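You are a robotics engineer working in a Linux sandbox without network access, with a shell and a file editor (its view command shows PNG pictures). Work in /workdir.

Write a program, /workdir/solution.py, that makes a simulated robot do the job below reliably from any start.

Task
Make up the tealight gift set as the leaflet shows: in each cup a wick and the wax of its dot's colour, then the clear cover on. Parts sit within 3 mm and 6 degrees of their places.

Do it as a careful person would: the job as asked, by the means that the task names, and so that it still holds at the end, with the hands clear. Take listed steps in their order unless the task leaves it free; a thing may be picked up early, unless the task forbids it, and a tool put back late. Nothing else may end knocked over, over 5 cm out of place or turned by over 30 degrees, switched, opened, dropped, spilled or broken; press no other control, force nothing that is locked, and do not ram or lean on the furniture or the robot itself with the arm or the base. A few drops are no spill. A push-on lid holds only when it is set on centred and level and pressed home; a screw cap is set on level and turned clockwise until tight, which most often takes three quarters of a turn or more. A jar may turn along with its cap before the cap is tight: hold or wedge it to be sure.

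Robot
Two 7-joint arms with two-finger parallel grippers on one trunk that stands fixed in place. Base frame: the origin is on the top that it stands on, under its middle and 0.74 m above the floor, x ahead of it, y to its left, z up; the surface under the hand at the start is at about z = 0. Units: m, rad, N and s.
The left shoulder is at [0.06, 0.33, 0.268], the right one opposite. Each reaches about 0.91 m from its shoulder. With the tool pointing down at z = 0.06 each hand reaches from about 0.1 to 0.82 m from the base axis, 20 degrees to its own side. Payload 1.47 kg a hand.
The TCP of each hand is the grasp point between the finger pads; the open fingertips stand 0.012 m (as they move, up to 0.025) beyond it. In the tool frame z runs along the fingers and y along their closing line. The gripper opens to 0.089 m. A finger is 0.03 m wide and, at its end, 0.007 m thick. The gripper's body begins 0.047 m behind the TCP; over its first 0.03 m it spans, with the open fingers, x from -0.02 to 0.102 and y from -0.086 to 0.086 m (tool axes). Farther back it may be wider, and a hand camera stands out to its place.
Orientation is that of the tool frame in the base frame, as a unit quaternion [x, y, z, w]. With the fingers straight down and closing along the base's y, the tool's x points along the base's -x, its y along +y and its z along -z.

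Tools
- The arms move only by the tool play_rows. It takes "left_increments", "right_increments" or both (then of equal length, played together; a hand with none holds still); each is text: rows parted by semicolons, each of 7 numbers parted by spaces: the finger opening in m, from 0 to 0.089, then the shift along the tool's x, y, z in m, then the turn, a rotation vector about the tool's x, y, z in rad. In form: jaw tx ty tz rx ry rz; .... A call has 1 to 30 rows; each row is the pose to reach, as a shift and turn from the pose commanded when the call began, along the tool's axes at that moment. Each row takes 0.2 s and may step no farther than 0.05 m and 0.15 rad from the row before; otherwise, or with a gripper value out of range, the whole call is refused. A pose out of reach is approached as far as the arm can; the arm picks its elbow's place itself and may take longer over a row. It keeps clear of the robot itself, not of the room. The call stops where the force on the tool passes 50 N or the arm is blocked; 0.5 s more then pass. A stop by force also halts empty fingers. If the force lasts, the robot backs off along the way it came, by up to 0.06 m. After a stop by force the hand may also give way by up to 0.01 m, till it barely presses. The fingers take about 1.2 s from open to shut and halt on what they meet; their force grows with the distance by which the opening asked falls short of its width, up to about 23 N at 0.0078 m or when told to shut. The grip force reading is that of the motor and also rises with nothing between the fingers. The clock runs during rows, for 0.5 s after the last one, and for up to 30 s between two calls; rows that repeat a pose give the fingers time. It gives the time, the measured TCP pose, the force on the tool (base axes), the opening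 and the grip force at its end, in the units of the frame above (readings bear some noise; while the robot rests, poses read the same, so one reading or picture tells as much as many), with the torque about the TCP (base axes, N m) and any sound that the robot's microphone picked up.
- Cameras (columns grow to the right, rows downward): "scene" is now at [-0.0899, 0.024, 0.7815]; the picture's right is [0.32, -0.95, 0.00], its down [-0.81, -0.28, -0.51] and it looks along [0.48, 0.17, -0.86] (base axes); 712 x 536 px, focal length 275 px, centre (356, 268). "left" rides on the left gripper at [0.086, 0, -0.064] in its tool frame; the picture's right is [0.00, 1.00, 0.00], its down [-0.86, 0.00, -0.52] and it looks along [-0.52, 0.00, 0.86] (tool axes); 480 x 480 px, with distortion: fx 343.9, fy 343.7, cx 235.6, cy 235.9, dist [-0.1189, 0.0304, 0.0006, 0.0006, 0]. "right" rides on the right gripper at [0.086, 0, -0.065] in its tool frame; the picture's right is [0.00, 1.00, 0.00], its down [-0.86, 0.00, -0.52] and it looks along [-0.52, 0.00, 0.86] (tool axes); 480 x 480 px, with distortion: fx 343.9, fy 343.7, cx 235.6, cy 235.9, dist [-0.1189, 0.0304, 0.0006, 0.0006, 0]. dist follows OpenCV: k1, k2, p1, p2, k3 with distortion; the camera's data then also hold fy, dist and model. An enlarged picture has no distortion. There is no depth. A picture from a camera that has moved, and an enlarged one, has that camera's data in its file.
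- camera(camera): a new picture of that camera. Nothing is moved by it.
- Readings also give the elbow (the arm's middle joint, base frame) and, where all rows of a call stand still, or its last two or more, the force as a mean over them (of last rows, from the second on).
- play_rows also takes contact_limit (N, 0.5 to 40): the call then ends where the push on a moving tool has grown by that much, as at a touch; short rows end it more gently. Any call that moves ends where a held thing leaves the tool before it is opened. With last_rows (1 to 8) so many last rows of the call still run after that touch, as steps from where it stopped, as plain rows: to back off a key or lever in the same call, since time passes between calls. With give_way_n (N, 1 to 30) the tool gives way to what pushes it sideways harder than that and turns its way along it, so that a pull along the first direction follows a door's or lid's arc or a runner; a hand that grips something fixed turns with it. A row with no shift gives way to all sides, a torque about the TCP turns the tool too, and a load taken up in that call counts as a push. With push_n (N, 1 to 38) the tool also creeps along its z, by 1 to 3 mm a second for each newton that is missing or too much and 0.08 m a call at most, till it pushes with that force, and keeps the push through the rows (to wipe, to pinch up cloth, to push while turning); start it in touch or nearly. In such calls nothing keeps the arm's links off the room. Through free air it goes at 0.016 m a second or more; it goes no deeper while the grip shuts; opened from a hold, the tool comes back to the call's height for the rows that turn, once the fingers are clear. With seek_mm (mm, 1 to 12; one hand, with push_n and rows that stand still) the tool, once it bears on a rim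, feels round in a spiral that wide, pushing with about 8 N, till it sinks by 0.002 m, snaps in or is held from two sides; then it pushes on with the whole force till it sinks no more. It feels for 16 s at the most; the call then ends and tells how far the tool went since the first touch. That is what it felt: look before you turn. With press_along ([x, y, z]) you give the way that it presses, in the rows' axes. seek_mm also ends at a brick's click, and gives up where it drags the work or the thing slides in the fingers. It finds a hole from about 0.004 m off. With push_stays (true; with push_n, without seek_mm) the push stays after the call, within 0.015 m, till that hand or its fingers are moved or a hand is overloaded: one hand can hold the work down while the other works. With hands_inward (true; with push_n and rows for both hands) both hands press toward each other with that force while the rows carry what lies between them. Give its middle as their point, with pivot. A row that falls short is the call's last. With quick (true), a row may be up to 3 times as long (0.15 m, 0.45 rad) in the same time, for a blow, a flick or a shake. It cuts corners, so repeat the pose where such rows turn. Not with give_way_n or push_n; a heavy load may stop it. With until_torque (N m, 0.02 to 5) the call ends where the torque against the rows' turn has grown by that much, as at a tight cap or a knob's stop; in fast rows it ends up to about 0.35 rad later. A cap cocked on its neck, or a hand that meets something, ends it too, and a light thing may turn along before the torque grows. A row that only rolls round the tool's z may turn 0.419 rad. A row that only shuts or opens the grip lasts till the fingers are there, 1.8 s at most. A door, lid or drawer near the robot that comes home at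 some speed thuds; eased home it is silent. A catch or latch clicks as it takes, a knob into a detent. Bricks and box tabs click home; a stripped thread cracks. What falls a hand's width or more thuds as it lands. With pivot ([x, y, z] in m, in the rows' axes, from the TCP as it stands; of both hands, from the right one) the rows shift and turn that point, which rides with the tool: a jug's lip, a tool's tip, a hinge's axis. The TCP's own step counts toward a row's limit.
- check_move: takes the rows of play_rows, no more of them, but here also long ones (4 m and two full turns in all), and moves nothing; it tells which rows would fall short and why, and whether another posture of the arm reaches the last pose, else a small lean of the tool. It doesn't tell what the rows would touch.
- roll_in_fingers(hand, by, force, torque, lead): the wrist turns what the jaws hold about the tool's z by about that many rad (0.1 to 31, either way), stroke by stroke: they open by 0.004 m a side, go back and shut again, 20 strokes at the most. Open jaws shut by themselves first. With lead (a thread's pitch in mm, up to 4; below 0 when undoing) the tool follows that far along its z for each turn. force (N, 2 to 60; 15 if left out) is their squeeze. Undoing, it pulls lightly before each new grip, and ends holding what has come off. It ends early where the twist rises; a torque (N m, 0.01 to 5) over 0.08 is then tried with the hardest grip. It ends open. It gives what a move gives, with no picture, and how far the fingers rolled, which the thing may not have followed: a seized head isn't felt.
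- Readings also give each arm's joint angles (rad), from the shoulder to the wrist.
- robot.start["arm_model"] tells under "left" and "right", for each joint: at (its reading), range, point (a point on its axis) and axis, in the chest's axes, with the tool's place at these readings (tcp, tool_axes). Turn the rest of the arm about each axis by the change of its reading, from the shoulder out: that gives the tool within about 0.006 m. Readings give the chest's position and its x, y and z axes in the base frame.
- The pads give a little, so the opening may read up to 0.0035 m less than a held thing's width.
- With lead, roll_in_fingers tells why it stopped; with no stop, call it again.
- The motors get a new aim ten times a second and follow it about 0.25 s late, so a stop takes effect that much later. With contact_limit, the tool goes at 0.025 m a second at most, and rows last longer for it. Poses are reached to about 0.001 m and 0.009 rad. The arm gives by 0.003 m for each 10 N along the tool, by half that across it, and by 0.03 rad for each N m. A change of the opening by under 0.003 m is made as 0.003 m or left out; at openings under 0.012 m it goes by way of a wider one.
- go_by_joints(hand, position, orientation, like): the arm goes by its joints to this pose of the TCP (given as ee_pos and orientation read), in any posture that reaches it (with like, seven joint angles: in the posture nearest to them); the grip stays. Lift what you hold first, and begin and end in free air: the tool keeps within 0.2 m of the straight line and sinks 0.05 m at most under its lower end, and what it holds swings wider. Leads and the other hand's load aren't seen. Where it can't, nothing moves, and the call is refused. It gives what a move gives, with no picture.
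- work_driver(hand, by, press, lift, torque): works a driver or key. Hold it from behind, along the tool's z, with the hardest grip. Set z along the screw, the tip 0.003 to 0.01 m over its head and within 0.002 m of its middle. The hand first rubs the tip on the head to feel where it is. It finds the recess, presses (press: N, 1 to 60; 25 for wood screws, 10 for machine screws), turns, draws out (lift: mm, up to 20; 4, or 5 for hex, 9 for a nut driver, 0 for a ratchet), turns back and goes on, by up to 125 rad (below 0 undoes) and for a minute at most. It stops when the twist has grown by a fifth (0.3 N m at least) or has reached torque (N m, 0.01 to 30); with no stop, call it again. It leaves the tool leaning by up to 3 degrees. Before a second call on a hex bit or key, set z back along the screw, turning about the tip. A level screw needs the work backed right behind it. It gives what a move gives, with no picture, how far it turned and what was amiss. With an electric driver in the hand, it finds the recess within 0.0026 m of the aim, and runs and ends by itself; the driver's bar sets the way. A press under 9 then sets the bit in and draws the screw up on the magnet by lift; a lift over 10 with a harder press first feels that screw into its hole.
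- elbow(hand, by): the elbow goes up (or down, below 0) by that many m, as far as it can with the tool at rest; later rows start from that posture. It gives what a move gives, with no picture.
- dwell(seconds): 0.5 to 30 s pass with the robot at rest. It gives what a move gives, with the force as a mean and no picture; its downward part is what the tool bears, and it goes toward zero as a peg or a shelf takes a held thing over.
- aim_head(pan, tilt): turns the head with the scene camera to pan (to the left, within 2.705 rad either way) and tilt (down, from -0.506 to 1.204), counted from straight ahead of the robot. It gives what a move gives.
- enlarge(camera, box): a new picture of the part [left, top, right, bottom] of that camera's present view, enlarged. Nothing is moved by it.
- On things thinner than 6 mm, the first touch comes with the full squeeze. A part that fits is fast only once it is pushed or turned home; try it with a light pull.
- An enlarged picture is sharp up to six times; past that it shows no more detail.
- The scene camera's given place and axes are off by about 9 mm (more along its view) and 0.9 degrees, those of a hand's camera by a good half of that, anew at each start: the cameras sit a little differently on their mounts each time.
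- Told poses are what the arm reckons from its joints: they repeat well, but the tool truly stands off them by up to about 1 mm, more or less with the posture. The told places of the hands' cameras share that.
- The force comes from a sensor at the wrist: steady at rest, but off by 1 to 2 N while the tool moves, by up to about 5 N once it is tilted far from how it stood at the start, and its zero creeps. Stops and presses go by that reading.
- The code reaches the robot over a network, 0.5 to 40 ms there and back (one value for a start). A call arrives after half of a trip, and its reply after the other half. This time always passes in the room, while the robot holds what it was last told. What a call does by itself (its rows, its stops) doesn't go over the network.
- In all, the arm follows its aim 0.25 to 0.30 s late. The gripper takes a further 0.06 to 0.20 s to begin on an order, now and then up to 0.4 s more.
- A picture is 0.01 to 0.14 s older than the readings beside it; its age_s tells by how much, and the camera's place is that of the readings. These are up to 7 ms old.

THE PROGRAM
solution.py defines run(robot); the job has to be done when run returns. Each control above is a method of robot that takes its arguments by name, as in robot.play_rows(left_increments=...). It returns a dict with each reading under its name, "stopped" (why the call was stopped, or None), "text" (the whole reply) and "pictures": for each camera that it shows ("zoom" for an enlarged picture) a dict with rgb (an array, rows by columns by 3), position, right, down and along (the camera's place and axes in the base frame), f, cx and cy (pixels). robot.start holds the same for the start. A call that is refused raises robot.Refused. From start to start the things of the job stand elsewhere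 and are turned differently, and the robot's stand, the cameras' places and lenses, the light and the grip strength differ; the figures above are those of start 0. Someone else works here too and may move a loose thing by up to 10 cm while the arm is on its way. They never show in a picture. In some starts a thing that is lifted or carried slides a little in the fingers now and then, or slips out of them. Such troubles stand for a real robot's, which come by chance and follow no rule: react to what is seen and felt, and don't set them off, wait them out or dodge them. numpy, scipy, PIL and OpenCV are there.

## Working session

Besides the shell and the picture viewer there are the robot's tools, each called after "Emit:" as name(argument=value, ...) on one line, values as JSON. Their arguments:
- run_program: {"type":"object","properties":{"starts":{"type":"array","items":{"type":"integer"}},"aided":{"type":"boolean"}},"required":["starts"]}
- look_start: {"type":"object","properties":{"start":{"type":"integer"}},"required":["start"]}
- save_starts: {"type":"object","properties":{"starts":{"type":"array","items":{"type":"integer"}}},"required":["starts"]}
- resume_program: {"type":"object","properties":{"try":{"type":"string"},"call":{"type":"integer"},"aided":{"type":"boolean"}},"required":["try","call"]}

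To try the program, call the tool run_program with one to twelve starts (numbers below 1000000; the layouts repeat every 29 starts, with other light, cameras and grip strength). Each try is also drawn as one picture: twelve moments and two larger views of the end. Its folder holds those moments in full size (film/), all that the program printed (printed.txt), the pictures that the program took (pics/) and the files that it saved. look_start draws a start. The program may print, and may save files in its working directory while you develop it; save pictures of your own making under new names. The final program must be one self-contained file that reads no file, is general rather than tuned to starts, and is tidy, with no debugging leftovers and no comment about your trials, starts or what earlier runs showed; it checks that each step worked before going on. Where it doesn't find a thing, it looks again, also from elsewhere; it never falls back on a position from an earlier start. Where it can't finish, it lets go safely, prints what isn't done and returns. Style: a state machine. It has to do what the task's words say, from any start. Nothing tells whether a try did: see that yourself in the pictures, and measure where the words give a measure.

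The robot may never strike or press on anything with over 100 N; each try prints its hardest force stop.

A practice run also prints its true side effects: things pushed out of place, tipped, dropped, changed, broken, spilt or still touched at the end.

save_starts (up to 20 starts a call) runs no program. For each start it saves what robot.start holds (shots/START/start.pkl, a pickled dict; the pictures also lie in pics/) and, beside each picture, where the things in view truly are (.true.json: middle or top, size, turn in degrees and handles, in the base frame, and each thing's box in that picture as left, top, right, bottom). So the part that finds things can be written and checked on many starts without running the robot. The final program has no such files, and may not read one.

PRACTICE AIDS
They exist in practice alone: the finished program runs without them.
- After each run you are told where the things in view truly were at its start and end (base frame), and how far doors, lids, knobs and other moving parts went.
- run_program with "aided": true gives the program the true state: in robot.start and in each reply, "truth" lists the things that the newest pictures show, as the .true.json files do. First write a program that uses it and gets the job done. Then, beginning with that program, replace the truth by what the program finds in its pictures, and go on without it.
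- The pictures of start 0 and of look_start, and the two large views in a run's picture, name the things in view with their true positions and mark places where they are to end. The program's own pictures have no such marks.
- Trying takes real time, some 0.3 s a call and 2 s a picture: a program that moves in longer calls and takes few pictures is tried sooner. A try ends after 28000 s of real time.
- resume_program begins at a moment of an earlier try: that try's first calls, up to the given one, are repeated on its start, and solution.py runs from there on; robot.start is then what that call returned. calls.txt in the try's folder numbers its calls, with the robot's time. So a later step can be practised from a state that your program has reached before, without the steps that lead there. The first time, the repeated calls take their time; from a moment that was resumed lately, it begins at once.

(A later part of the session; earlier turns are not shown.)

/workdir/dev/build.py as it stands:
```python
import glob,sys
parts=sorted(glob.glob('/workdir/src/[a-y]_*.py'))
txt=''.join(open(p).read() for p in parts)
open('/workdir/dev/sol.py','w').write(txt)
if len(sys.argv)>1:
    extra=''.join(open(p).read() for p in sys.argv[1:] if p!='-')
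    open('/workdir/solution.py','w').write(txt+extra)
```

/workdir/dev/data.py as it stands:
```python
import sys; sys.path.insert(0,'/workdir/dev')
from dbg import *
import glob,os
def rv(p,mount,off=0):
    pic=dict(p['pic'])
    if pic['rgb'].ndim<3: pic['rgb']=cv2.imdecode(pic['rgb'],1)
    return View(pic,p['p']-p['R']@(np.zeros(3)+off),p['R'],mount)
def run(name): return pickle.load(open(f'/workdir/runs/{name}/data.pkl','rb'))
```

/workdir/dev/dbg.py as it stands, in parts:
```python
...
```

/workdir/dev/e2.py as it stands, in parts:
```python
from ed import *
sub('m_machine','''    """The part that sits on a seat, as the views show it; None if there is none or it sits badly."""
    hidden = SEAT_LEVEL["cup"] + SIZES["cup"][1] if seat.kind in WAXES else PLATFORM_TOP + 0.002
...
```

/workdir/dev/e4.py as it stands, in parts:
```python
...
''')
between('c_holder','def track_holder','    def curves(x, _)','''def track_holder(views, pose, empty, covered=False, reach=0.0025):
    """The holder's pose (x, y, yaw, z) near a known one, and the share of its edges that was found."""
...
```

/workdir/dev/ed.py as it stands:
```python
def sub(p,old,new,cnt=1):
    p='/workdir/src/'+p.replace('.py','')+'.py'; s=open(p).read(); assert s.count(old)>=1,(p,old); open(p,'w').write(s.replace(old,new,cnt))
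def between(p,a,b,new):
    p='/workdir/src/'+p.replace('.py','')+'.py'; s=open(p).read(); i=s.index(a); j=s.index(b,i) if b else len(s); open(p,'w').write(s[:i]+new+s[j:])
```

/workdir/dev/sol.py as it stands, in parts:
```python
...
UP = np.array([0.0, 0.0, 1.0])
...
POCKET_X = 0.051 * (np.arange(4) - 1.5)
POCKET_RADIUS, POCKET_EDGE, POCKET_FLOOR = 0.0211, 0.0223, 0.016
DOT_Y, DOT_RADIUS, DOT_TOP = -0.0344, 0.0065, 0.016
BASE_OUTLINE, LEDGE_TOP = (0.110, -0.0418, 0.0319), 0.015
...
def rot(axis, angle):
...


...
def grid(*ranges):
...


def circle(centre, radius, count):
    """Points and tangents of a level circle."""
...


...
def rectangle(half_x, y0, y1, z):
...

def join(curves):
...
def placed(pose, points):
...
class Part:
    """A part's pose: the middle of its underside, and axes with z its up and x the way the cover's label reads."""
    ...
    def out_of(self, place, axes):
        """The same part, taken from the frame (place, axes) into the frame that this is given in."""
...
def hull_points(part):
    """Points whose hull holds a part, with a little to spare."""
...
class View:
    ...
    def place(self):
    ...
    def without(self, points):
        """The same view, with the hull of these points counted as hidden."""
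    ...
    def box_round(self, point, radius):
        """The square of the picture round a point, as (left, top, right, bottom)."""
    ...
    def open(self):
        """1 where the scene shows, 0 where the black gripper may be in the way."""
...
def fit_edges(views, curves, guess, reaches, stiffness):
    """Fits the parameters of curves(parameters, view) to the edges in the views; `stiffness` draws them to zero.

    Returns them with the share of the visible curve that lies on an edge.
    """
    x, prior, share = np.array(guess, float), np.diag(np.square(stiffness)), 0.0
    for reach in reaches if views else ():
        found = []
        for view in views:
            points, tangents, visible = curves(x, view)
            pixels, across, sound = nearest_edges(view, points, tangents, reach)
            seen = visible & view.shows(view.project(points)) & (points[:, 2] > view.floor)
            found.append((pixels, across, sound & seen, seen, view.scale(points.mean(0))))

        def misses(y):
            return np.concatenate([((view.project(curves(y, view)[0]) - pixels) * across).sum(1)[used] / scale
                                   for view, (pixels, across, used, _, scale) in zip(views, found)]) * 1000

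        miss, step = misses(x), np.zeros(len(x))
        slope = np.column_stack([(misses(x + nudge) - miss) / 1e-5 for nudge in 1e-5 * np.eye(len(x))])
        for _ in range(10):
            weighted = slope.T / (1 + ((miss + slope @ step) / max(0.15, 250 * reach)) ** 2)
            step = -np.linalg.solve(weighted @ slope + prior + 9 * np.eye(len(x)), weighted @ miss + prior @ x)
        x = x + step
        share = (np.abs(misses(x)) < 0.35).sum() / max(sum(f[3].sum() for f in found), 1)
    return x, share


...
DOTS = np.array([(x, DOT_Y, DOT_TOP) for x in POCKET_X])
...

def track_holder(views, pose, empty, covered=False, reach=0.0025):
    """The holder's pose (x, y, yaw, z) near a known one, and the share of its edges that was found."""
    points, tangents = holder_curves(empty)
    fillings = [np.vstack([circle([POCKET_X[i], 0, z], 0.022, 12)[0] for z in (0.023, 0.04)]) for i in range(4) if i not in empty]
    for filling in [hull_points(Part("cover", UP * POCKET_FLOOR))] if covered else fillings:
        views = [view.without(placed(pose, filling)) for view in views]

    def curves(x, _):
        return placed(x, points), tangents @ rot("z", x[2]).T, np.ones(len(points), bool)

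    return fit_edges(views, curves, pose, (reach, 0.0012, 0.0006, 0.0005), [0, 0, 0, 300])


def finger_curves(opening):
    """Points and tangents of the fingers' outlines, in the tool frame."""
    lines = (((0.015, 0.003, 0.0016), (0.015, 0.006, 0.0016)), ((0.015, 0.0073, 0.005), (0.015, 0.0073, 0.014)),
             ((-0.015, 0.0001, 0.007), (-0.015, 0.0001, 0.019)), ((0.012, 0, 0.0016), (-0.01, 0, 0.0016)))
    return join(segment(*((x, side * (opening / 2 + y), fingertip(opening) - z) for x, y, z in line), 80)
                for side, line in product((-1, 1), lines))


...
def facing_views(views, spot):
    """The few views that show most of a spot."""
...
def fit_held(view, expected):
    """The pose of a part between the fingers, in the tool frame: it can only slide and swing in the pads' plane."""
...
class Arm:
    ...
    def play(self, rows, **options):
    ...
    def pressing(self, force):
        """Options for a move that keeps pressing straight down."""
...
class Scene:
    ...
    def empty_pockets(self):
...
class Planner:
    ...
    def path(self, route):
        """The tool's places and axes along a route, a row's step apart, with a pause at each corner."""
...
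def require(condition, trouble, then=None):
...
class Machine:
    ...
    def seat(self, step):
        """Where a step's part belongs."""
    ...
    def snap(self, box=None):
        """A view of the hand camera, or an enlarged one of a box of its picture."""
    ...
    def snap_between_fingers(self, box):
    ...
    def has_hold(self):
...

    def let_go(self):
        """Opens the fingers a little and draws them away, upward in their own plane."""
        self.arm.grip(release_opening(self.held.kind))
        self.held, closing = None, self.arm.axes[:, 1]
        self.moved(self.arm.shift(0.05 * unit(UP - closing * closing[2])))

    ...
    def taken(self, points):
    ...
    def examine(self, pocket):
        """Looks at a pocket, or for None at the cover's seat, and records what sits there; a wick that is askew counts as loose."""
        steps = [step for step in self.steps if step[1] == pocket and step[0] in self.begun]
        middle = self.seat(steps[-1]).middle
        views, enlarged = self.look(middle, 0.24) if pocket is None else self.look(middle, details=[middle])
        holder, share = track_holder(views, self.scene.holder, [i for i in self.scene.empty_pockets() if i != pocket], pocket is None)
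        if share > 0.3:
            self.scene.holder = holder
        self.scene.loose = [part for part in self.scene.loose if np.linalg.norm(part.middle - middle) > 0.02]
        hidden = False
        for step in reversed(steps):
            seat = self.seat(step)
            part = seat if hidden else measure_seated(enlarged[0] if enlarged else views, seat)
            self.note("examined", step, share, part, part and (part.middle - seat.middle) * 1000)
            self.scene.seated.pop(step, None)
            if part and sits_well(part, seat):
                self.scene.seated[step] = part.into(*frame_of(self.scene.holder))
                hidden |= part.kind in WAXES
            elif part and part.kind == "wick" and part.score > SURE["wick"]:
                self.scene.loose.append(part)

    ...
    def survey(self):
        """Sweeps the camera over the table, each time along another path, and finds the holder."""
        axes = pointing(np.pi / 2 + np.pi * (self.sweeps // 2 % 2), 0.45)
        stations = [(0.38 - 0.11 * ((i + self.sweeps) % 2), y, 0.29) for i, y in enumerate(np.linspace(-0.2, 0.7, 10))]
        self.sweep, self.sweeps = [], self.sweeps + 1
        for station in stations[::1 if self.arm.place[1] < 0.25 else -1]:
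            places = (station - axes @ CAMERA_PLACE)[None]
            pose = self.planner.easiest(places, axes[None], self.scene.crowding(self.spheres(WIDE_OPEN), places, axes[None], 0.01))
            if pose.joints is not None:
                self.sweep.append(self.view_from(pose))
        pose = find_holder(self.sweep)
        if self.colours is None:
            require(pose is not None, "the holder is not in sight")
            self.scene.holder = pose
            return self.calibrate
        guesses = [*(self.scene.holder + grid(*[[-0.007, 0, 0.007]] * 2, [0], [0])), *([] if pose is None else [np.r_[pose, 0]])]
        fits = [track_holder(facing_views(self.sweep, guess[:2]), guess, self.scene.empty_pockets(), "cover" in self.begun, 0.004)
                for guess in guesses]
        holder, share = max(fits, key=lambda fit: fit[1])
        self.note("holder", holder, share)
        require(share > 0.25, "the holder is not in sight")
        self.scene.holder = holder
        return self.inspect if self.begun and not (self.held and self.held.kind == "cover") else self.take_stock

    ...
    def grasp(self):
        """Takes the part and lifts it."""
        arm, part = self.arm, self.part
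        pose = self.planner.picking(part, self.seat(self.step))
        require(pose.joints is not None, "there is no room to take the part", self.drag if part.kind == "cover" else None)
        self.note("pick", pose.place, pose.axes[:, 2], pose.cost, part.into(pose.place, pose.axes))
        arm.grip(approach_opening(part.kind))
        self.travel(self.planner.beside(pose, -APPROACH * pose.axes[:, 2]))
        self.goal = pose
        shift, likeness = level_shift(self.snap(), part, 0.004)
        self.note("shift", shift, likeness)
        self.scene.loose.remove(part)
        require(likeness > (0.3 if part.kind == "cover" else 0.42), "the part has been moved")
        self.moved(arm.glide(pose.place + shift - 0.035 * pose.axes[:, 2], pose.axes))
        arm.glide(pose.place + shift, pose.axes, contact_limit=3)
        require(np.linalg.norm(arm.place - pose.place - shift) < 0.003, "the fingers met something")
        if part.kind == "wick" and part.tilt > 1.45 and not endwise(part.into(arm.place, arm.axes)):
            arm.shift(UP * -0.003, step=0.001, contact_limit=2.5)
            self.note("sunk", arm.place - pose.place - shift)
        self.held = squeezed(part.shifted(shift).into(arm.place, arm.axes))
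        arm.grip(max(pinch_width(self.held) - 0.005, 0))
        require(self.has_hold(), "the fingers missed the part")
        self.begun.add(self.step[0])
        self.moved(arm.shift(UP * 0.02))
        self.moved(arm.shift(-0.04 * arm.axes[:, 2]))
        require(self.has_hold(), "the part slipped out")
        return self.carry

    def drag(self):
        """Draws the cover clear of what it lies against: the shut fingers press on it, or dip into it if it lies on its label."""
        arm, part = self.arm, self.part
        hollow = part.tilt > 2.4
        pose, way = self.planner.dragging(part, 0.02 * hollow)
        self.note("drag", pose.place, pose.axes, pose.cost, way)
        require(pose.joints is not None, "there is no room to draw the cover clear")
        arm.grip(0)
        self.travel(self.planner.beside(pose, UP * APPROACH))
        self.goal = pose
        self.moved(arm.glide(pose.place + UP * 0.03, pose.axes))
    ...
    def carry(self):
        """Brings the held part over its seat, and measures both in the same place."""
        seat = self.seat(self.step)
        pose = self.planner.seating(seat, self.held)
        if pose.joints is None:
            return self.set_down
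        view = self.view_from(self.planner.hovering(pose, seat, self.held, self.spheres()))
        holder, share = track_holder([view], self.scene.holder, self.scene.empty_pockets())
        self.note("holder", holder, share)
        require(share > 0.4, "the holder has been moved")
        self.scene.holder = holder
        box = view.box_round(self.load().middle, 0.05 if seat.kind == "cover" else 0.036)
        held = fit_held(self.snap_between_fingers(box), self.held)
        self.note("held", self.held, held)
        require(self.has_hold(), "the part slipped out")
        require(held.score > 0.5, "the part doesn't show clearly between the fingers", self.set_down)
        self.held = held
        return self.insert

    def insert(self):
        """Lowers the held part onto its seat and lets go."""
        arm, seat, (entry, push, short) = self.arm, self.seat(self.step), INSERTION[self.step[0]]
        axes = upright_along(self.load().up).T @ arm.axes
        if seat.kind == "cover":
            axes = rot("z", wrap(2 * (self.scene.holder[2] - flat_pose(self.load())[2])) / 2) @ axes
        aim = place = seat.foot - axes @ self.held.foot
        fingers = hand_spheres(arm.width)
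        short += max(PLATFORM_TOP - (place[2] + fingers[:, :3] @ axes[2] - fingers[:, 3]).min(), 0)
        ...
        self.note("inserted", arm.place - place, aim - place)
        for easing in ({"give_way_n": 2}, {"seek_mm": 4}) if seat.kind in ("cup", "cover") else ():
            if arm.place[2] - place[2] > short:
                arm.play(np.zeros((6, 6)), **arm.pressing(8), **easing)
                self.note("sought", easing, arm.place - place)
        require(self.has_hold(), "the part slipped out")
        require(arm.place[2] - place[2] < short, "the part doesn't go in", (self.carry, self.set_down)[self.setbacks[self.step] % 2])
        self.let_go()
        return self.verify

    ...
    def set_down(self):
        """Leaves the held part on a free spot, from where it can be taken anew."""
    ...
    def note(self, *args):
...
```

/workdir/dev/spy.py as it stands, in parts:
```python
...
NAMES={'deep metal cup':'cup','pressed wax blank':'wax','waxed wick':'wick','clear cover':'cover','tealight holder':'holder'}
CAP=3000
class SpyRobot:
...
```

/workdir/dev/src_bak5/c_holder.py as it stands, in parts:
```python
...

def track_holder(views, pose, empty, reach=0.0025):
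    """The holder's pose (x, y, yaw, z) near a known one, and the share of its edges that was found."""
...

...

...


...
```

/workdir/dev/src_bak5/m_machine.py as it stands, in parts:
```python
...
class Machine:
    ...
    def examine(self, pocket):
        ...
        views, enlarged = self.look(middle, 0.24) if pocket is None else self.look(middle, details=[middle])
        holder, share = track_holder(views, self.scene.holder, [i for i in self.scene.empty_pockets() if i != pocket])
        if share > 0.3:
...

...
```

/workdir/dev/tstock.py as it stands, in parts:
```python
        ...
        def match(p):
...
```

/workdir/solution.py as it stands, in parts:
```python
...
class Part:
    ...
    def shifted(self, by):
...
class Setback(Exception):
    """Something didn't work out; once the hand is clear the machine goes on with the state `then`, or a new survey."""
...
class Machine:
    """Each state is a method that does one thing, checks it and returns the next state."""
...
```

View /workdir/dev/m.png

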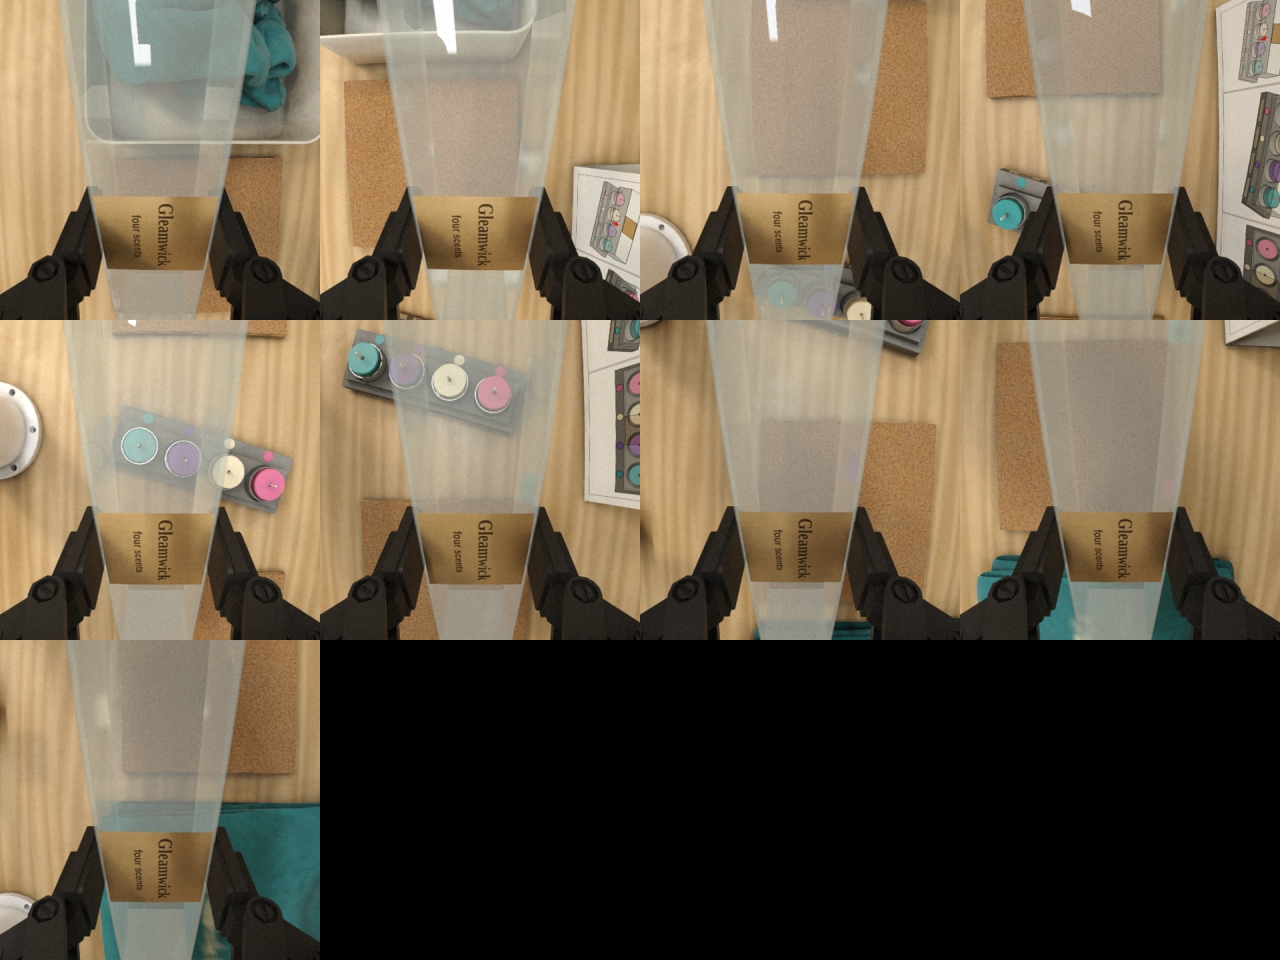

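```bash
cd /workdir/dev && python3 - <<'EOF'
import re,glob,numpy as np
from collections import defaultdict
T=defaultdict(list)
for f in glob.glob('/workdir/runs/02[4568]*/log.txt'):
    st=None
    for l in open(f):
        m=re.match(r"\[(\w+)\] \(?'?(\w+)",l)
        if m: st=(m[1],m[2]); first=True
        m=re.match(r"\s+holder \[[^\]]*\] ([\d.]+)",l)
        if m: T[st if st[0]=='carry' else (st[0],st[1]=='cover')].append(float(m[1]))
        m=re.match(r"\s+examined \('(\w+)', \w+\) ([\d.]+)",l)
        if m: T[('ex',m[1]=='cover')].append(float(m[2]))
for k,v in T.items(): print(k,len(v),np.sort(v)[:6],np.median(v))
EOF
```

```text
('carry', 'cup') 192 [0.603 0.664 0.69  0.712 0.741 0.756] 0.898
('ex', False) 1492 [0.465 0.495 0.495 0.511 0.511 0.511] 0.773
('carry', 'wick') 189 [0.522 0.522 0.633 0.655 0.704 0.704] 0.853
('carry', 'wax') 188 [0.621 0.625 0.64  0.642 0.645 0.674] 0.855
('survey', False) 45 [0.514 0.557 0.565 0.568 0.581 0.594] 0.668
('carry', 'cover') 51 [0.227 0.241 0.592 0.6   0.639 0.64 ] 0.791
('ex', True) 52 [0.234 0.295 0.336 0.354 0.425 0.489] 0.704
('survey', True) 7 [0.62  0.728 0.729 0.772 0.785 1.   ] 0.772
```

```bash
cd /workdir/dev && cat > e3.py <<'EOF'
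from ed import *
sub('b_view','max(sum(f[3].sum() for f in found), 1)','max(sum(f[3].sum() for f in found), 60)')
sub('c_holder','''def finger_curves(opening):''','''def follow_holder(views, pose, empty, covered=False):
    """Like track_holder; but where that finds little, a much better fit a little way off is taken."""
    holder, share = track_holder(views, pose, empty, covered)
    starts = pose + grid(*[np.linspace(-0.014, 0.014, 5)] * 2, [0], [0]) if share < 0.5 else []
    others = [track_holder(views, start, empty, covered, 0.004) for start in starts]
    return max([(holder, share)] + [fit for fit in others if fit[1] > share + 0.15], key=lambda fit: fit[1])


def finger_curves(opening):''')
sub('m_machine','holder, share = track_holder(views, self.scene.holder,','holder, share = follow_holder(views, self.scene.holder,')
sub('m_machine','holder, share = track_holder([view], self.scene.holder,','holder, share = follow_holder([view], self.scene.holder,')
sub('m_machine','''        guesses = [*(self.scene.holder + grid(*[[-0.007, 0, 0.007]] * 2, [0], [0])), *([] if pose is None else [np.r_[pose, 0]])]
        fits = [track_holder(facing_views(self.sweep, guess[:2]), guess, self.scene.empty_pockets(), "cover" in self.begun, 0.004)
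                for guess in guesses]
''','''        guesses = [self.scene.holder] + ([] if pose is None else [np.r_[pose, 0]])
        fits = [follow_holder(facing_views(self.sweep, guess[:2]), guess, self.scene.empty_pockets(), "cover" in self.begun)
                for guess in guesses]
''')
sub('m_machine','''        return self.inspect if self.begun and not (self.held and self.held.kind == "cover") else self.take_stock''','''        return self.inspect if self.begun else self.take_stock''')
sub('m_machine','''        """Sweeps the camera over the table, each time along another path, and finds the holder."""
''','''        """Sweeps the camera over the table, each time along another path, and finds the holder."""
        if self.held and self.held.kind == "cover":
            self.set_down()
''')
sub('m_machine','''        box = view.box_round(self.load().middle, 0.05 if seat.kind == "cover" else 0.036)
        held = fit_held(self.snap_between_fingers(box), self.held)
        self.note("held", self.held, held)
        require(self.has_hold(), "the part slipped out")
        require(held.score > 0.5, "the part doesn't show clearly between the fingers", self.set_down)
        self.held = held
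        return self.insert
''','''        self.measure_held(view)
        return self.insert
''')
sub('m_machine','''    def let_go(self):''','''    def measure_held(self, view):
        """Measures anew how the part sits between the fingers, in an enlargement of the present view."""
        box = view.box_round(self.load().middle, 0.05 if self.held.kind == "cover" else 0.036)
        held = fit_held(self.snap_between_fingers(box), self.held)
        self.note("held", self.held, held)
        require(self.has_hold(), "the part slipped out")
        require(held.score > 0.5, "the part doesn't show clearly between the fingers", self.set_down)
        self.held = held

    def let_go(self):''')
sub('m_machine','''        for easing in ({"give_way_n": 2}, {"seek_mm": 4}) if seat.kind in ("cup", "cover") else ():
            if arm.place[2] - place[2] > short:
                arm.play(np.zeros((6, 6)), **arm.pressing(8), **easing)
                self.note("sought", easing, arm.place - place)
        require(self.has_hold(), "the part slipped out")
        require(arm.place[2] - place[2] < short, "the part doesn't go in", (self.carry, self.set_down)[self.setbacks[self.step] % 2])
''','''        require(self.has_hold(), "the part slipped out")

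        def stuck():
            return self.load().foot[2] - seat.foot[2] > short

        if stuck() and seat.kind in ("cup", "cover"):
            self.measure_held(self.snap())
            for easing in ({"give_way_n": 2}, {"seek_mm": 4}):
                if stuck():
                    arm.play(np.zeros((6, 6)), **arm.pressing(8), **easing)
                    self.note("sought", easing, arm.place - place)
        require(self.has_hold() and not stuck(), "the part doesn't go in", (self.carry, self.set_down)[self.setbacks[self.step] % 2])
''')
EOF
python3 e3.py && python3 build.py && cat > t32.py <<'EOF'
from data import *
import multiprocessing as mp
from collections import defaultdict
cv2.setNumThreads(1)
def load(name):
    try: D=run(name)
    except Exception: return []
    L=D['data']; out=[]; rng=np.random.default_rng(1)
    for i,d in enumerate(L[:-1]):
        if d['step'] is None or not d['pics']: continue
        cover=d['step'][0]=='cover'
        if not(d['state']=='survey' or (d['state'] in('carry','verify') and (cover or d['call']%11==0))): continue
        V=[]
        for p in d['pics']:
            if p['box']: continue
            v=rv(p,D['mount']); V.append(v.without(hull_points(Part(*p['held']).out_of(p['p'],p['R']))) if p['held'] else v)
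        if d['state']=='survey' and cover and d['held']: continue
        T=[t for p in d['pics'] for t in p['truth'] if 'holder' in t['name']]
        if not T: continue
        yaw=np.radians(T[-1]['yaw']); ref=np.array(T[-1]['centre'][:2])+0.005*np.array([-np.sin(yaw),np.cos(yaw)])
        empty=[k for k in range(4) if ('cup',k) not in d['seated'] and not(d['state']=='verify' and k==d['step'][1])]
        cov=cover and d['state']!='carry'
        if d['state']=='survey': V=facing_views(V,d['holder'][:2])
        for off in(0,0.006,0.013):
            a=rng.uniform(0,6.3); g=d['holder']+[off*np.cos(a),off*np.sin(a),off*rng.normal(),0]
            h,s=follow_holder(V,g,empty,cov)
            out.append(((d['state'],cover,off),name,d['call'],np.linalg.norm(h[:2]-ref)*1000,s))
    return out
names=sorted(os.path.basename(n) for n in glob.glob('/workdir/runs/02[14568]*'))
with mp.Pool(2) as p: S=[o for r in p.map(load,names) for o in r]
G=defaultdict(list)
for s in S: G[s[0]].append(s[1:])
for k in sorted(G):
    v=G[k]; ok=[x[3] for x in v if x[2]<3]; bad=sorted([x for x in v if x[2]>=3],key=lambda x:-x[3])
    print(k,len(v),'ok shares',np.sort(ok)[:4].round(2),'bad',len(bad),[(x[0][-3:],x[1],round(x[2]),round(float(x[3]),2)) for x in bad[:5]])
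EOF
time python3 t32.py
```

```text
('carry', False, 0) 47 ok shares [0.5  0.62 0.65 0.67] bad 0 []
('carry', False, 0.006) 47 ok shares [0.22 0.58 0.59 0.65] bad 3 [('272', 627, 7, 0.59), ('288', 407, 4, 0.55), ('269', 198, 4, 0.51)]
('carry', False, 0.013) 47 ok shares [0.65 0.66 0.7  0.75] bad 2 [('269', 616, 13, 0.53), ('261', 341, 13, 0.22)]
('carry', True, 0) 52 ok shares [0.45 0.45 0.48 0.52] bad 0 []
('carry', True, 0.006) 52 ok shares [0.51 0.52 0.53 0.53] bad 0 []
('carry', True, 0.013) 52 ok shares [0.52 0.53 0.55 0.57] bad 1 [('305', 655, 21, 0.49)]
('survey', False, 0) 45 ok shares [0.46 0.48 0.51 0.55] bad 0 []
('survey', False, 0.006) 45 ok shares [0.49 0.49 0.5  0.52] bad 0 []
('survey', False, 0.013) 45 ok shares [0.47 0.49 0.52 0.56] bad 0 []
('survey', True, 0) 7 ok shares [0.52 0.58 0.61 0.62] bad 1 [('272', 816, 6, 0.72)]
('survey', True, 0.006) 7 ok shares [0.65 0.69 0.69 0.74] bad 2 [('272', 816, 12, 0.62), ('255', 66, 9, 0.4)]
('survey', True, 0.013) 7 ok shares [0.55 0.6  0.69 0.7 ] bad 2 [('272', 816, 29, 0.6), ('255', 2, 10, 0.51)]
('verify', False, 0) 47 ok shares [0.56 0.6  0.69 0.7 ] bad 0 []
('verify', False, 0.006) 47 ok shares [0.55 0.56 0.57 0.64] bad 1 [('291', 682, 4, 0.61)]
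('verify', False, 0.013) 47 ok shares [0.61 0.62 0.71 0.71] bad 1 [('301', 594, 13, 0.57)]
('verify', True, 0) 48 ok shares [0.42 0.49 0.52 0.56] bad 2 [('261', 675, 18, 0.59), ('264', 691, 19, 0.58)]
('verify', True, 0.006) 48 ok shares [0.51 0.52 0.57 0.6 ] bad 13 [('287', 559, 5, 0.87), ('261', 675, 4, 0.86), ('304', 622, 6, 0.83), ('300', 693, 10, 0.82), ('281', 711, 10, 0.76)]
('verify', True, 0.013) 48 ok shares [0.61 0.63 0.63 0.64] bad 14 [('304', 622, 7, 0.92), ('290', 781, 12, 0.88), ('287', 559, 10, 0.87), ('289', 604, 8, 0.81), ('267', 621, 12, 0.8)]
real	6m12.774s
user	9m4.155s
sys	1m29.871s
```

```bash
cd /workdir/dev && cat > t33.py <<'EOF'
from data import *
import multiprocessing as mp
from collections import defaultdict
cv2.setNumThreads(1)
def track2(views,pose,mode,reach=0.0025):
    if mode=='old': return track_holder(views,pose,[],True,reach)
    if mode=='plain': return track_holder(views,pose,[],False,reach)
    points,tangents=join([circle(dot, DOT_RADIUS, 24) for dot in DOTS]+[rectangle(*BASE_OUTLINE, LEDGE_TOP)])
    fillings = [np.vstack([circle([POCKET_X[i], 0, z], 0.022, 12)[0] for z in (0.023, 0.04)]) for i in range(4)]
    for f in fillings: views=[v.without(placed(pose,f)) for v in views]
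    def curves(x, _): return placed(x, points), tangents @ rot("z", x[2]).T, np.ones(len(points), bool)
    return fit_edges(views, curves, pose, (reach, 0.0012, 0.0006, 0.0005), [0, 0, 0, 300])
def follow(views,pose,mode):
    h,s=track2(views,pose,mode)
    st=pose + grid(*[np.linspace(-0.014, 0.014, 5)] * 2, [0], [0]) if s<0.65 else []
    return max([(h,s)]+[f for f in (track2(views,x,mode,0.004) for x in st) if f[1]>s+0.12],key=lambda f:f[1])
def load(name):
    try: D=run(name)
    except Exception: return []
    L=D['data']; out=[]
    for i,d in enumerate(L[:-1]):
        if d['step'] is None or not d['pics'] or d['step'][0]!='cover' or d['held'] or d['state'] not in('survey','verify','inspect'): continue
        V=[rv(p,D['mount']) for p in d['pics'] if not p['box']]
        T=[t for p in d['pics'] for t in p['truth'] if 'holder' in t['name']]
        if not T: continue
        yaw=np.radians(T[-1]['yaw']); ref=np.array(T[-1]['centre'][:2])+0.005*np.array([-np.sin(yaw),np.cos(yaw)])
        if d['state']=='survey': V=facing_views(V,d['holder'][:2])
        for mode in('plain','base'):
          rng=np.random.default_rng(d['call'])
          for off in(0,0.009):
            a=rng.uniform(0,6.3); g=d['holder']+[off*np.cos(a),off*np.sin(a),off*rng.normal(),0]
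            h,s=follow(V,g,mode)
            out.append(((mode,d['state']=='survey',off),name,d['call'],np.linalg.norm(h[:2]-ref)*1000,s))
          h,s=track2(V,d['holder'],'old'); out.append((('old',d['state']=='survey',0),name,d['call'],np.linalg.norm(h[:2]-ref)*1000,s))
    return out
names=sorted(os.path.basename(n) for n in glob.glob('/workdir/runs/02[1234568]*'))
with mp.Pool(2) as p: S=[o for r in p.map(load,names) for o in r]
G=defaultdict(list)
for s in S: G[s[0]].append(s[1:])
for k in sorted(G):
    v=G[k]; ok=[x[3] for x in v if x[2]<3]; bad=sorted([x for x in v if x[2]>=3],key=lambda x:-x[3])
    print(k,len(v),'err',np.percentile([x[2] for x in v if x[2]<3],[50,90,100]).round(1),'ok shares',np.percentile(ok,[0,10,50]).round(2),'bad',len(bad),[(x[0][-3:],x[1],round(x[2]),round(float(x[3]),2)) for x in bad[:5]])
EOF
time python3 t33.py
```

```text
('base', False, 0) 65 err [0.5 1.  1.3] ok shares [0.38 0.44 0.59] bad 0 []
('base', False, 0.009) 65 err [0.5 1.  1.3] ok shares [0.42 0.46 0.62] bad 3 [('289', 604, 5, 0.43), ('267', 621, 9, 0.35), ('308', 664, 9, 0.32)]
('base', True, 0) 15 err [0.6 0.8 1. ] ok shares [0.53 0.54 0.65] bad 0 []
('base', True, 0.009) 15 err [0.6 0.8 1. ] ok shares [0.52 0.55 0.66] bad 0 []
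('old', False, 0) 130 err [0.6 1.  1.3] ok shares [0.3  0.51 0.7 ] bad 8 [('255', 34, 12, 0.44), ('255', 34, 12, 0.44), ('288', 581, 12, 0.29), ('288', 581, 12, 0.29), ('272', 806, 4, 0.2)]
('old', True, 0) 30 err [0.6 0.9 0.9] ok shares [0.31 0.43 0.5 ] bad 8 [('261', 685, 14, 0.24), ('261', 685, 14, 0.24), ('272', 816, 4, 0.22), ('272', 816, 4, 0.22), ('255', 66, 12, 0.19)]
('plain', False, 0) 65 err [0.5 1.  1.3] ok shares [0.33 0.37 0.51] bad 0 []
('plain', False, 0.009) 65 err [0.5 1.  1.3] ok shares [0.36 0.4  0.55] bad 1 [('308', 664, 9, 0.31)]
('plain', True, 0) 15 err [0.6 0.7 0.9] ok shares [0.46 0.48 0.59] bad 0 []
('plain', True, 0.009) 15 err [0.6 0.8 0.9] ok shares [0.48 0.48 0.58] bad 0 []
real	4m52.380s
user	7m51.729s
sys	1m20.030s
```

```bash
cd /workdir/dev && cat > e4.py <<'EOF'
from ed import *
sub('c_holder','def track_holder(views, pose, empty, covered=False, reach=0.0025):','def track_holder(views, pose, empty, reach=0.0025):')
sub('c_holder','''    fillings = [np.vstack([circle([POCKET_X[i], 0, z], 0.022, 12)[0] for z in (0.023, 0.04)]) for i in range(4) if i not in empty]
    for filling in [hull_points(Part("cover", UP * POCKET_FLOOR))] if covered else fillings:
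        views = [view.without(placed(pose, filling)) for view in views]
''','''    for x in np.delete(POCKET_X, empty):
        filling = np.vstack([circle([x, 0, z], 0.022, 12)[0] for z in (0.023, 0.04)])
        views = [view.without(placed(pose, filling)) for view in views]
''')
sub('c_holder','def follow_holder(views, pose, empty, covered=False):','def follow_holder(views, pose, empty):')
sub('c_holder','track_holder(views, pose, empty, covered)','track_holder(views, pose, empty)')
sub('c_holder','if share < 0.5 else []','if share < 0.65 else []')
sub('c_holder','track_holder(views, start, empty, covered, 0.004)','track_holder(views, start, empty, 0.004)')
sub('c_holder','share + 0.15','share + 0.12')
sub('m_machine',''' if i != pocket], pocket is None)''',''' if i != pocket])''')
sub('m_machine','''guess, self.scene.empty_pockets(), "cover" in self.begun)
                for guess in guesses]''','''guess, self.scene.empty_pockets()) for guess in guesses]''')
sub('m_machine','require(share > 0.25, "the holder is not in sight")','require(share > 0.33, "the holder is not in sight")')
EOF
python3 e4.py && python3 build.py && python3 -c "
import numpy as np; print(np.delete(np.arange(4.),[]), np.delete(np.arange(4.),[0,1,2,3]))" && sed -i 's/follow_holder(V,g,empty,cov)/follow_holder(V,g,empty)/; s/02\[14568\]/02[68]/' t32.py && python3 t32.py; grep -n "" ../runs/028_start305/calls.txt | sed -n 617,630p
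```

```text
[0. 1. 2. 3.] []
('carry', False, 0) 17 ok shares [0.67 0.77 0.79 0.8 ] bad 0 []
('carry', False, 0.006) 17 ok shares [0.66 0.79 0.8  0.8 ] bad 0 []
('carry', False, 0.013) 17 ok shares [0.7  0.77 0.79 0.8 ] bad 0 []
('carry', True, 0) 28 ok shares [0.48 0.52 0.66 0.67] bad 0 []
('carry', True, 0.006) 28 ok shares [0.53 0.55 0.62 0.66] bad 0 []
('carry', True, 0.013) 28 ok shares [0.53 0.57 0.66 0.7 ] bad 1 [('305', 655, 21, 0.49)]
('survey', False, 0) 22 ok shares [0.48 0.59 0.6  0.61] bad 0 []
('survey', False, 0.006) 22 ok shares [0.49 0.6  0.6  0.6 ] bad 0 []
('survey', False, 0.013) 22 ok shares [0.49 0.6  0.61 0.61] bad 0 []
('survey', True, 0) 2 ok shares [0.5  0.67] bad 0 []
('survey', True, 0.006) 2 ok shares [0.49 0.7 ] bad 0 []
('survey', True, 0.013) 2 ok shares [0.48 0.7 ] bad 0 []
('verify', False, 0) 22 ok shares [0.7  0.71 0.71 0.72] bad 0 []
('verify', False, 0.006) 22 ok shares [0.7  0.71 0.72 0.73] bad 0 []
('verify', False, 0.013) 22 ok shares [0.72 0.73 0.74 0.75] bad 0 []
('verify', True, 0) 24 ok shares [0.35 0.35 0.36 0.38] bad 0 []
('verify', True, 0.006) 24 ok shares [0.38 0.41 0.42 0.42] bad 2 [('290', 781, 6, 0.3), ('300', 693, 5, 0.29)]
('verify', True, 0.013) 24 ok shares [0.37 0.37 0.38 0.38] bad 1 [('288', 581, 20, 0.2)]
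617:617 927.8 s play_rows
618:618 929.0 s play_rows
619:619 933.5 s play_rows
620:620 934.5 s dwell
621:621 934.5 s camera
622:622 934.6 s enlarge
623:623 936.8 s play_rows
624:624 939.5 s play_rows
625:625 940.4 s play_rows
626:626 942.3 s play_rows
627:627 944.0 s play_rows
628:628 953.3 s play_rows
629:629 954.5 s play_rows
630:630 955.6 s play_rows
```

```bash
cd /workdir/dev && python3 - <<'EOF'
from ed import *
sub('b_view','max(sum(f[3].sum() for f in found), 60)','max(sum(f[3].sum() for f in found), 40)')
EOF
cat > inj.py <<'EOF'

_insert=Machine.insert; _n=Counter()
def insert(s):
    k=s.step[0]; _n[k]+=1
    if k=='cover' and _n[k]==1: raise Setback('injected: survey with the cover in hand')
    if k=='cover' or (k=='cup' and _n[k]%2): s.held=s.held.shifted(np.array([0,0,-0.0045])); s.note('injected slide')
    elif k=='cup': s.held=s.held.shifted(np.array([0.0035,0,0])); s.note('injected side error')
    return _insert(s)
Machine.insert=insert
EOF
grep "^\[locate\] ('cover" ../runs/028_start304/log.txt; python3 build.py; python3 build.py spy.py inj.py; sed -i 's/^CAP=3000/CAP=700/' ../solution.py
```

```text
[locate] ('cover', None) call 592 clock 891 real 1663 cpu 205
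```

Emit:
run_program(starts=[304,305], aided=true)

```text
start 304: the program ran to its end; ended at 500 s after 296 calls; force stops 0; side effects: set wick3 is still touched; picture: runs/029_start304/film.png
truly, at the start (base frame, m): tealight holder middle [0.286, 0.203, 0.012], turned 164.0 degrees; deep metal cup middle [0.219, 0.366, 0.019], turned -60.0 degrees; pressed wax blank middle [0.224, -0.025, 0.021], turned -126.0 degrees; deep metal cup middle [0.236, 0.457, 0.019], turned 19.0 degrees; pressed wax blank middle [0.294, -0.037, 0.021], turned -65.0 degrees; deep metal cup middle [0.285, 0.372, 0.019], turned 177.0 degrees; waxed wick middle [0.471, 0.465, 0.004], turned 64.0 degrees; pressed wax blank middle [0.242, -0.138, 0.021], turned 167.0 degrees; deep metal cup middle [0.406, 0.324, 0.015], turned -81.0 degrees; pressed wax blank middle [0.305, 0.064, 0.012], turned 158.0 degrees; clear cover middle [0.407, -0.054, 0.032], turned -89.0 degrees; gift set leaflet middle [0.563, 0.199, 0.133], turned -92.0 degrees; wax board middle [0.325, -0.085, 0.005], turned -90.0 degrees; cup board middle [0.325, 0.445, 0.005], turned -90.0 degrees; folded teal t-shirt middle [0.379, -0.379, 0.029], turned -89.0 degrees; folded teal t-shirt middle [0.396, -0.374, 0.009], turned -91.0 degrees
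truly, at the end (base frame, m): tealight holder middle [0.277, 0.209, 0.012], turned 164.0 degrees; deep metal cup middle [0.3, 0.197, 0.026], turned -91.0 degrees; waxed wick middle [0.25, 0.52, 0.028], turned 90.0 degrees; pressed wax blank middle [0.224, -0.025, 0.021], turned -126.0 degrees; deep metal cup middle [0.251, 0.211, 0.026], turned -40.0 degrees; waxed wick middle [0.37, 0.531, 0.028], turned 110.0 degrees; pressed wax blank middle [0.294, -0.037, 0.021], turned -65.0 degrees; deep metal cup middle [0.203, 0.225, 0.026], turned 118.0 degrees; pressed wax blank middle [0.242, -0.138, 0.021], turned 167.0 degrees; deep metal cup middle [0.35, 0.183, 0.026], turned -152.0 degrees; waxed wick middle [0.336, 0.542, 0.086], turned 93.0 degrees; pressed wax blank middle [0.305, 0.064, 0.012], turned 158.0 degrees; clear cover middle [0.407, -0.054, 0.032], turned -89.0 degrees; cup board middle [0.325, 0.445, 0.005], turned -90.0 degrees; teal t-shirt middle [0.323, 0.734, 0.05], its own corners (two of the hem, then the upper outer ends) [[0.423, 0.691, 0.006], [0.39, 0.709, 0.005], [0.42, 0.774, 0.035], [0.42, 0.759, 0.008]], the middle of its top edge [0.265, 0.756, 0.082], 12% lying open; washing basket middle [0.32, 0.74, 0.043], turned -90.0 degrees
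the cup at the teal dot: the part has been moved
CAP
calls 296 real 707

start 305: the program ran to its end; ended at 512 s after 317 calls; force stops 0; side effects: none; picture: runs/029_start305/film.png
truly, at the start (base frame, m): tealight holder middle [0.338, 0.289, 0.012], turned 164.0 degrees; deep metal cup middle [0.387, 0.4, 0.01], turned 19.0 degrees; waxed wick middle [0.376, 0.662, 0.028], turned 103.0 degrees; pressed wax blank middle [0.34, -0.029, 0.021], turned 19.0 degrees; waxed wick middle [0.338, 0.65, 0.028], turned -8.0 degrees; pressed wax blank middle [0.278, -0.015, 0.021], turned 63.0 degrees; deep metal cup middle [0.423, 0.501, 0.019], turned 5.0 degrees; pressed wax blank middle [0.238, 0.09, 0.021], turned -36.0 degrees; deep metal cup middle [0.363, 0.563, 0.019], turned 91.0 degrees; waxed wick middle [0.421, 0.637, 0.028], turned 38.0 degrees; pressed wax blank middle [0.345, 0.158, 0.016], turned 8.0 degrees; clear cover middle [0.412, 0.02, 0.032], turned -90.0 degrees; cup board middle [0.323, 0.56, 0.005], turned -89.0 degrees; gift set leaflet middle [0.608, 0.354, 0.133], turned -88.0 degrees; wax board middle [0.336, 0.021, 0.005], turned -90.0 degrees; folded teal t-shirt middle [0.379, -0.279, 0.029], turned -89.0 degrees
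truly, at the end (base frame, m): tealight holder middle [0.324, 0.288, 0.012], turned 166.0 degrees; deep metal cup middle [0.393, 0.267, 0.031], turned 31.0 degrees; pressed wax blank middle [0.34, -0.029, 0.021], turned 19.0 degrees; deep metal cup middle [0.349, 0.277, 0.026], turned 101.0 degrees; waxed wick middle [0.338, 0.65, 0.028], turned -8.0 degrees; pressed wax blank middle [0.278, -0.015, 0.021], turned 63.0 degrees; deep metal cup middle [0.298, 0.289, 0.026], turned -150.0 degrees; pressed wax blank middle [0.238, 0.09, 0.021], turned -36.0 degrees; deep metal cup middle [0.25, 0.301, 0.026], turned 49.0 degrees; pressed wax blank middle [0.345, 0.158, 0.016], turned 8.0 degrees; clear cover middle [0.412, 0.02, 0.032], turned -90.0 degrees; wax board middle [0.336, 0.021, 0.005], turned -90.0 degrees; cup board middle [0.323, 0.56, 0.005], turned -89.0 degrees; gift set leaflet middle [0.608, 0.354, 0.133], turned -88.0 degrees
the cup at the pink dot: the part doesn't sit right
CAP
calls 317 real 738
```

```bash
cd /workdir/dev && for r in 304 305; do echo == $r; grep "inject\|inserted\|sought\|held <cup\|examined ('cup\|SETBACK\|^\[insert\|^\[s\|close look\|on holder\|loose" ../runs/029_start$r/log.txt | sed 's/held <.*world <[^>]*>/held /' | cut -c1-190; done
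```

```text
== 304
[survey] None call 5 clock 7 real 6 cpu 1
      loose 13 missing [] ['<cup [406.3 323.9  15.1] up[-0.04 -0.3   0.95] t17 s1.02 err[ 0.3 -0.1  0.1] t20>', '<wick [471. 465.   5.] up[ 0.98 -0.01 -0.2 ] t102 s0.82 err[0. 0. 1.] t99>']
  !! SETBACK the part has been moved w 0.0516
[survey] ('cup', 3) call 76 clock 143 real 197 cpu 77
      loose 13 missing [] ['<wick [471. 465.   5.] up[ 0.98 -0.01 -0.2 ] t102 s0.82 err[0. 0. 1.] t99>', '<cup [406.3 323.7  15.3] up[-0.01 -0.31  0.95] t18 s1.01 err[ 0.3 -0.3  0.3] t20>']
   held <cup [210.  218.6  89. ] up[ 0.   -0.01  1.  ] t0 s0.98 err[ 0.  -0.4  0. ] t0>
[insert] ('cup', 3) call 136 clock 254 real 362 cpu 133
   injected slide 
   inserted [ 0.0005 -0.0006  0.0057] [0. 0. 0.] 
   examined ('cup', 3) 0.865 <cup [209.9 218.7  25.8] up[ 0.01 -0.01  1.  ] t1 s0.82 err[-0.1 -0.3 -0.2] t0> [-0.8312  0.1885  0.1759] 
   held <cup [260.7 205.3  90.1] up[0.01 0.   1.  ] t1 s0.98 err[-0.3  0.3  1.1] t0>
[insert] ('cup', 2) call 174 clock 306 real 433 cpu 140
   injected side error 
   inserted [ 0.0016 -0.0005  0.0041] [0. 0. 0.] 
   held <cup [256.9 205.2  31.7] up[ 0.18 -0.03  0.98] t11 s0.97 err[-0.1 -0.8  0.7] t10>
   sought {'give_way_n': 2} [ 0.0021 -0.0006  0.003 ] 
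   sought {'seek_mm': 4} [-0.0038  0.0057 -0.0017] 
   examined ('cup', 2) 0.868 <cup [251.3 211.3  26.1] up[ 0.01 -0.01  1.  ] t1 s0.86 err[0.3 0.3 0.1] t0> [-0.085   0.5041  0.6333] 
   held <cup [299.4 195.9  89.6] up[ 0.   -0.02  1.  ] t1 s0.98 err[ 0.4 -0.1  0.6] t1>
[insert] ('cup', 1) call 217 clock 376 real 539 cpu 149
   injected slide 
   inserted [ 0.0006 -0.0005  0.0052] [0. 0. 0.] 
   examined ('cup', 1) 0.813 <cup [299.8 196.4  26.4] up[ 0.   -0.01  1.  ] t1 s0.86 err[-0.2 -0.6  0.4] t0> [-0.7987 -0.2149  0.6182] 
   held <cup [349.8 182.4  89.4] up[-0.01 -0.01  1.  ] t1 s0.99 err[-0.2 -0.6  0.4] t1>
[insert] ('cup', 0) call 256 clock 435 real 616 cpu 158
   injected side error 
   inserted [0.0033 0.0004 0.0041] [0. 0. 0.] 
   held <cup [349.3 182.5  30.6] up[0.18 0.03 0.98] t10 s0.96 err[ 0.3 -0.5  0.6] t10>
   sought {'give_way_n': 2} [ 0.0039 -0.0003 -0.0006] 
   examined ('cup', 0) 0.782 <cup [349.9 182.3  26.3] up[ 0.   -0.01  1.  ] t1 s0.86 err[-0.1 -0.7  0.3] t0> [ 0.5775 -0.3517  0.7307] 
== 305
[survey] None call 5 clock 7 real 6 cpu 1
      loose 13 missing [] ['<teal [346.2 157.7  16.2] up[-0.    0.25  0.97] t15 s0.94 err[ 1.2 -0.3  0.2] t17>']
   held <cup [263.  305.4  88.7] up[ 0.01 -0.01  1.  ] t1 s0.98 err[0.  0.4 0.7] t1>
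[insert] ('cup', 3) call 83 clock 152 real 198 cpu 74
   injected slide 
   inserted [0.0001 0.0002 0.0046] [0. 0. 0.] 
   held <cup [262.8 305.5  26.1] up[ 0. -0.  1.] t0 s0.91 err[ 0.8 -0.5  0.1] t0>
   examined ('cup', 3) 0.792 <cup [262.5 305.4  26.3] up[0.01 0.01 1.  ] t1 s0.80 err[ 0.5 -0.6  0.3] t0> [-0.4654  0.369   0.1969] 
   held <cup [312.3 291.   90.4] up[0.   0.01 1.  ] t1 s1.00 err[ 0.3 -0.   0.4] t1>
[insert] ('cup', 2) call 125 clock 206 real 274 cpu 83
   injected side error 
   inserted [ 0.0014 -0.0004  0.0049] [0. 0. 0.] 
   held <cup [309.1 292.6  32.3] up[ 0.21 -0.08  0.97] t13 s0.91 err[ 1.1 -0.4  1.3] t13>
   sought {'give_way_n': 2} [ 0.002  -0.0003  0.0039] 
   sought {'seek_mm': 4} [-0.0061 -0.0044 -0.0031] 
   examined ('cup', 2) 0.873 <cup [301.9 287.8  26.4] up[0.01 0.01 1.  ] t1 s0.85 err[-0.1 -0.2  0.4] t0> [-0.3703  0.2888  0.6084] 
   held <cup [352.2 275.3  88.9] up[ 0.01 -0.    1.  ] t1 s0.99 err[0.2 0.3 0.9] t0>
[insert] ('cup', 1) call 168 clock 278 real 390 cpu 92
   injected slide 
   inserted [ 0.0007 -0.0001  0.0045] [0. 0. 0.] 
   held <cup [352.6 275.3  26.7] up[ 0.01 -0.    1.  ] t0 s0.96 err[0.6 0.3 0.7] t0>
   examined ('cup', 1) 0.842 <cup [352.3 275.4  26.6] up[0.01 0.01 1.  ] t1 s0.86 err[0.3 0.4 0.6] t0> [ 0.3719 -0.1547  0.737 ] 
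   held <cup [402.  263.2  90.4] up[0.01 0.   1.  ] t0 s1.00 err[1.  0.2 0.4] t0>
[insert] ('cup', 0) call 209 clock 327 real 459 cpu 100
   injected side error 
   inserted [ 0.0017 -0.      0.0058] [0. 0. 0.] 
   held <cup [397.7 265.   32.4] up[ 0.19 -0.05  0.98] t11 s0.94 err[0.7 1.  0.4] t14>
   sought {'give_way_n': 2} [ 0.0018 -0.0001  0.0054] 
   sought {'seek_mm': 4} [-0.0052  0.0027 -0.0002] 
   examined ('cup', 0) 0.675 None None 
  !! SETBACK the part doesn't sit right w 0.0884
[survey] ('cup', 0) call 233 clock 366 real 524 cpu 102
   examined ('cup', 0) 0.827 None None 
   examined ('cup', 1) 0.715 <cup [348.9 277.   26.1] up[ 0.   -0.01  1.  ] t1 s0.87 err[-0.1 -0.   0.1] t0> [ 0.4857 -0.5151  0.785 ] 
   examined ('cup', 2) 0.736 <cup [298.8 289.2  26.1] up[-0.01 -0.01  1.  ] t1 s0.87 err[0.8 0.2 0.1] t0> [-0.2742  0.0976  0.7036] 
   examined ('cup', 3) 0.686 <cup [249.9 300.7  26.3] up[ 0.   -0.01  1.  ] t1 s0.87 err[-0.1 -0.3  0.3] t0> [ 0.6353 -0.4263  0.5947] 
   close look <cup [517.9 541.6  20.5] up[-0.98  0.18  0.04] t88 s0.48> <cup [525.1 546.1  15.4] up[-0.27 -0.17  0.95] t19 s0.31> 
   close look <cup [ 117.  -332.8   29.8] up[ 1.    0.02 -0.07] t94 s0.36> <cup [ 115.  -339.8   22.2] up[ 0.94 -0.1  -0.32] t109 s0.46> 
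   close look <cup [117.9 323.4  29.4] up[ 1.   -0.03 -0.02] t91 s0.33> <cup [113.  331.6  17.3] up[ 0.88  0.04 -0.47] t118 s0.42> 
[search_holder] ('cup', 0) call 317 clock 512 real 738 cpu 170
```

```bash
cd /workdir/dev && python3 - <<'EOF'
from ed import *
sub('m_machine','''            for easing in ({"give_way_n": 2}, {"seek_mm": 4}):
                if stuck():
''','''            require(self.load().tilt < 0.08, "the part has swung in the fingers", self.carry)
            for easing in ({"give_way_n": 2}, {"seek_mm": 4})[:1 + self.setbacks[self.step] // 2]:
                if stuck():
''')
EOF
python3 build.py && python3 mkres.py 029_start305 233 && sed -i 's/^CAP=3000/CAP=800/' ../solution.py
```

```text
survey ('cup', 0) None {'cup'} 3
```

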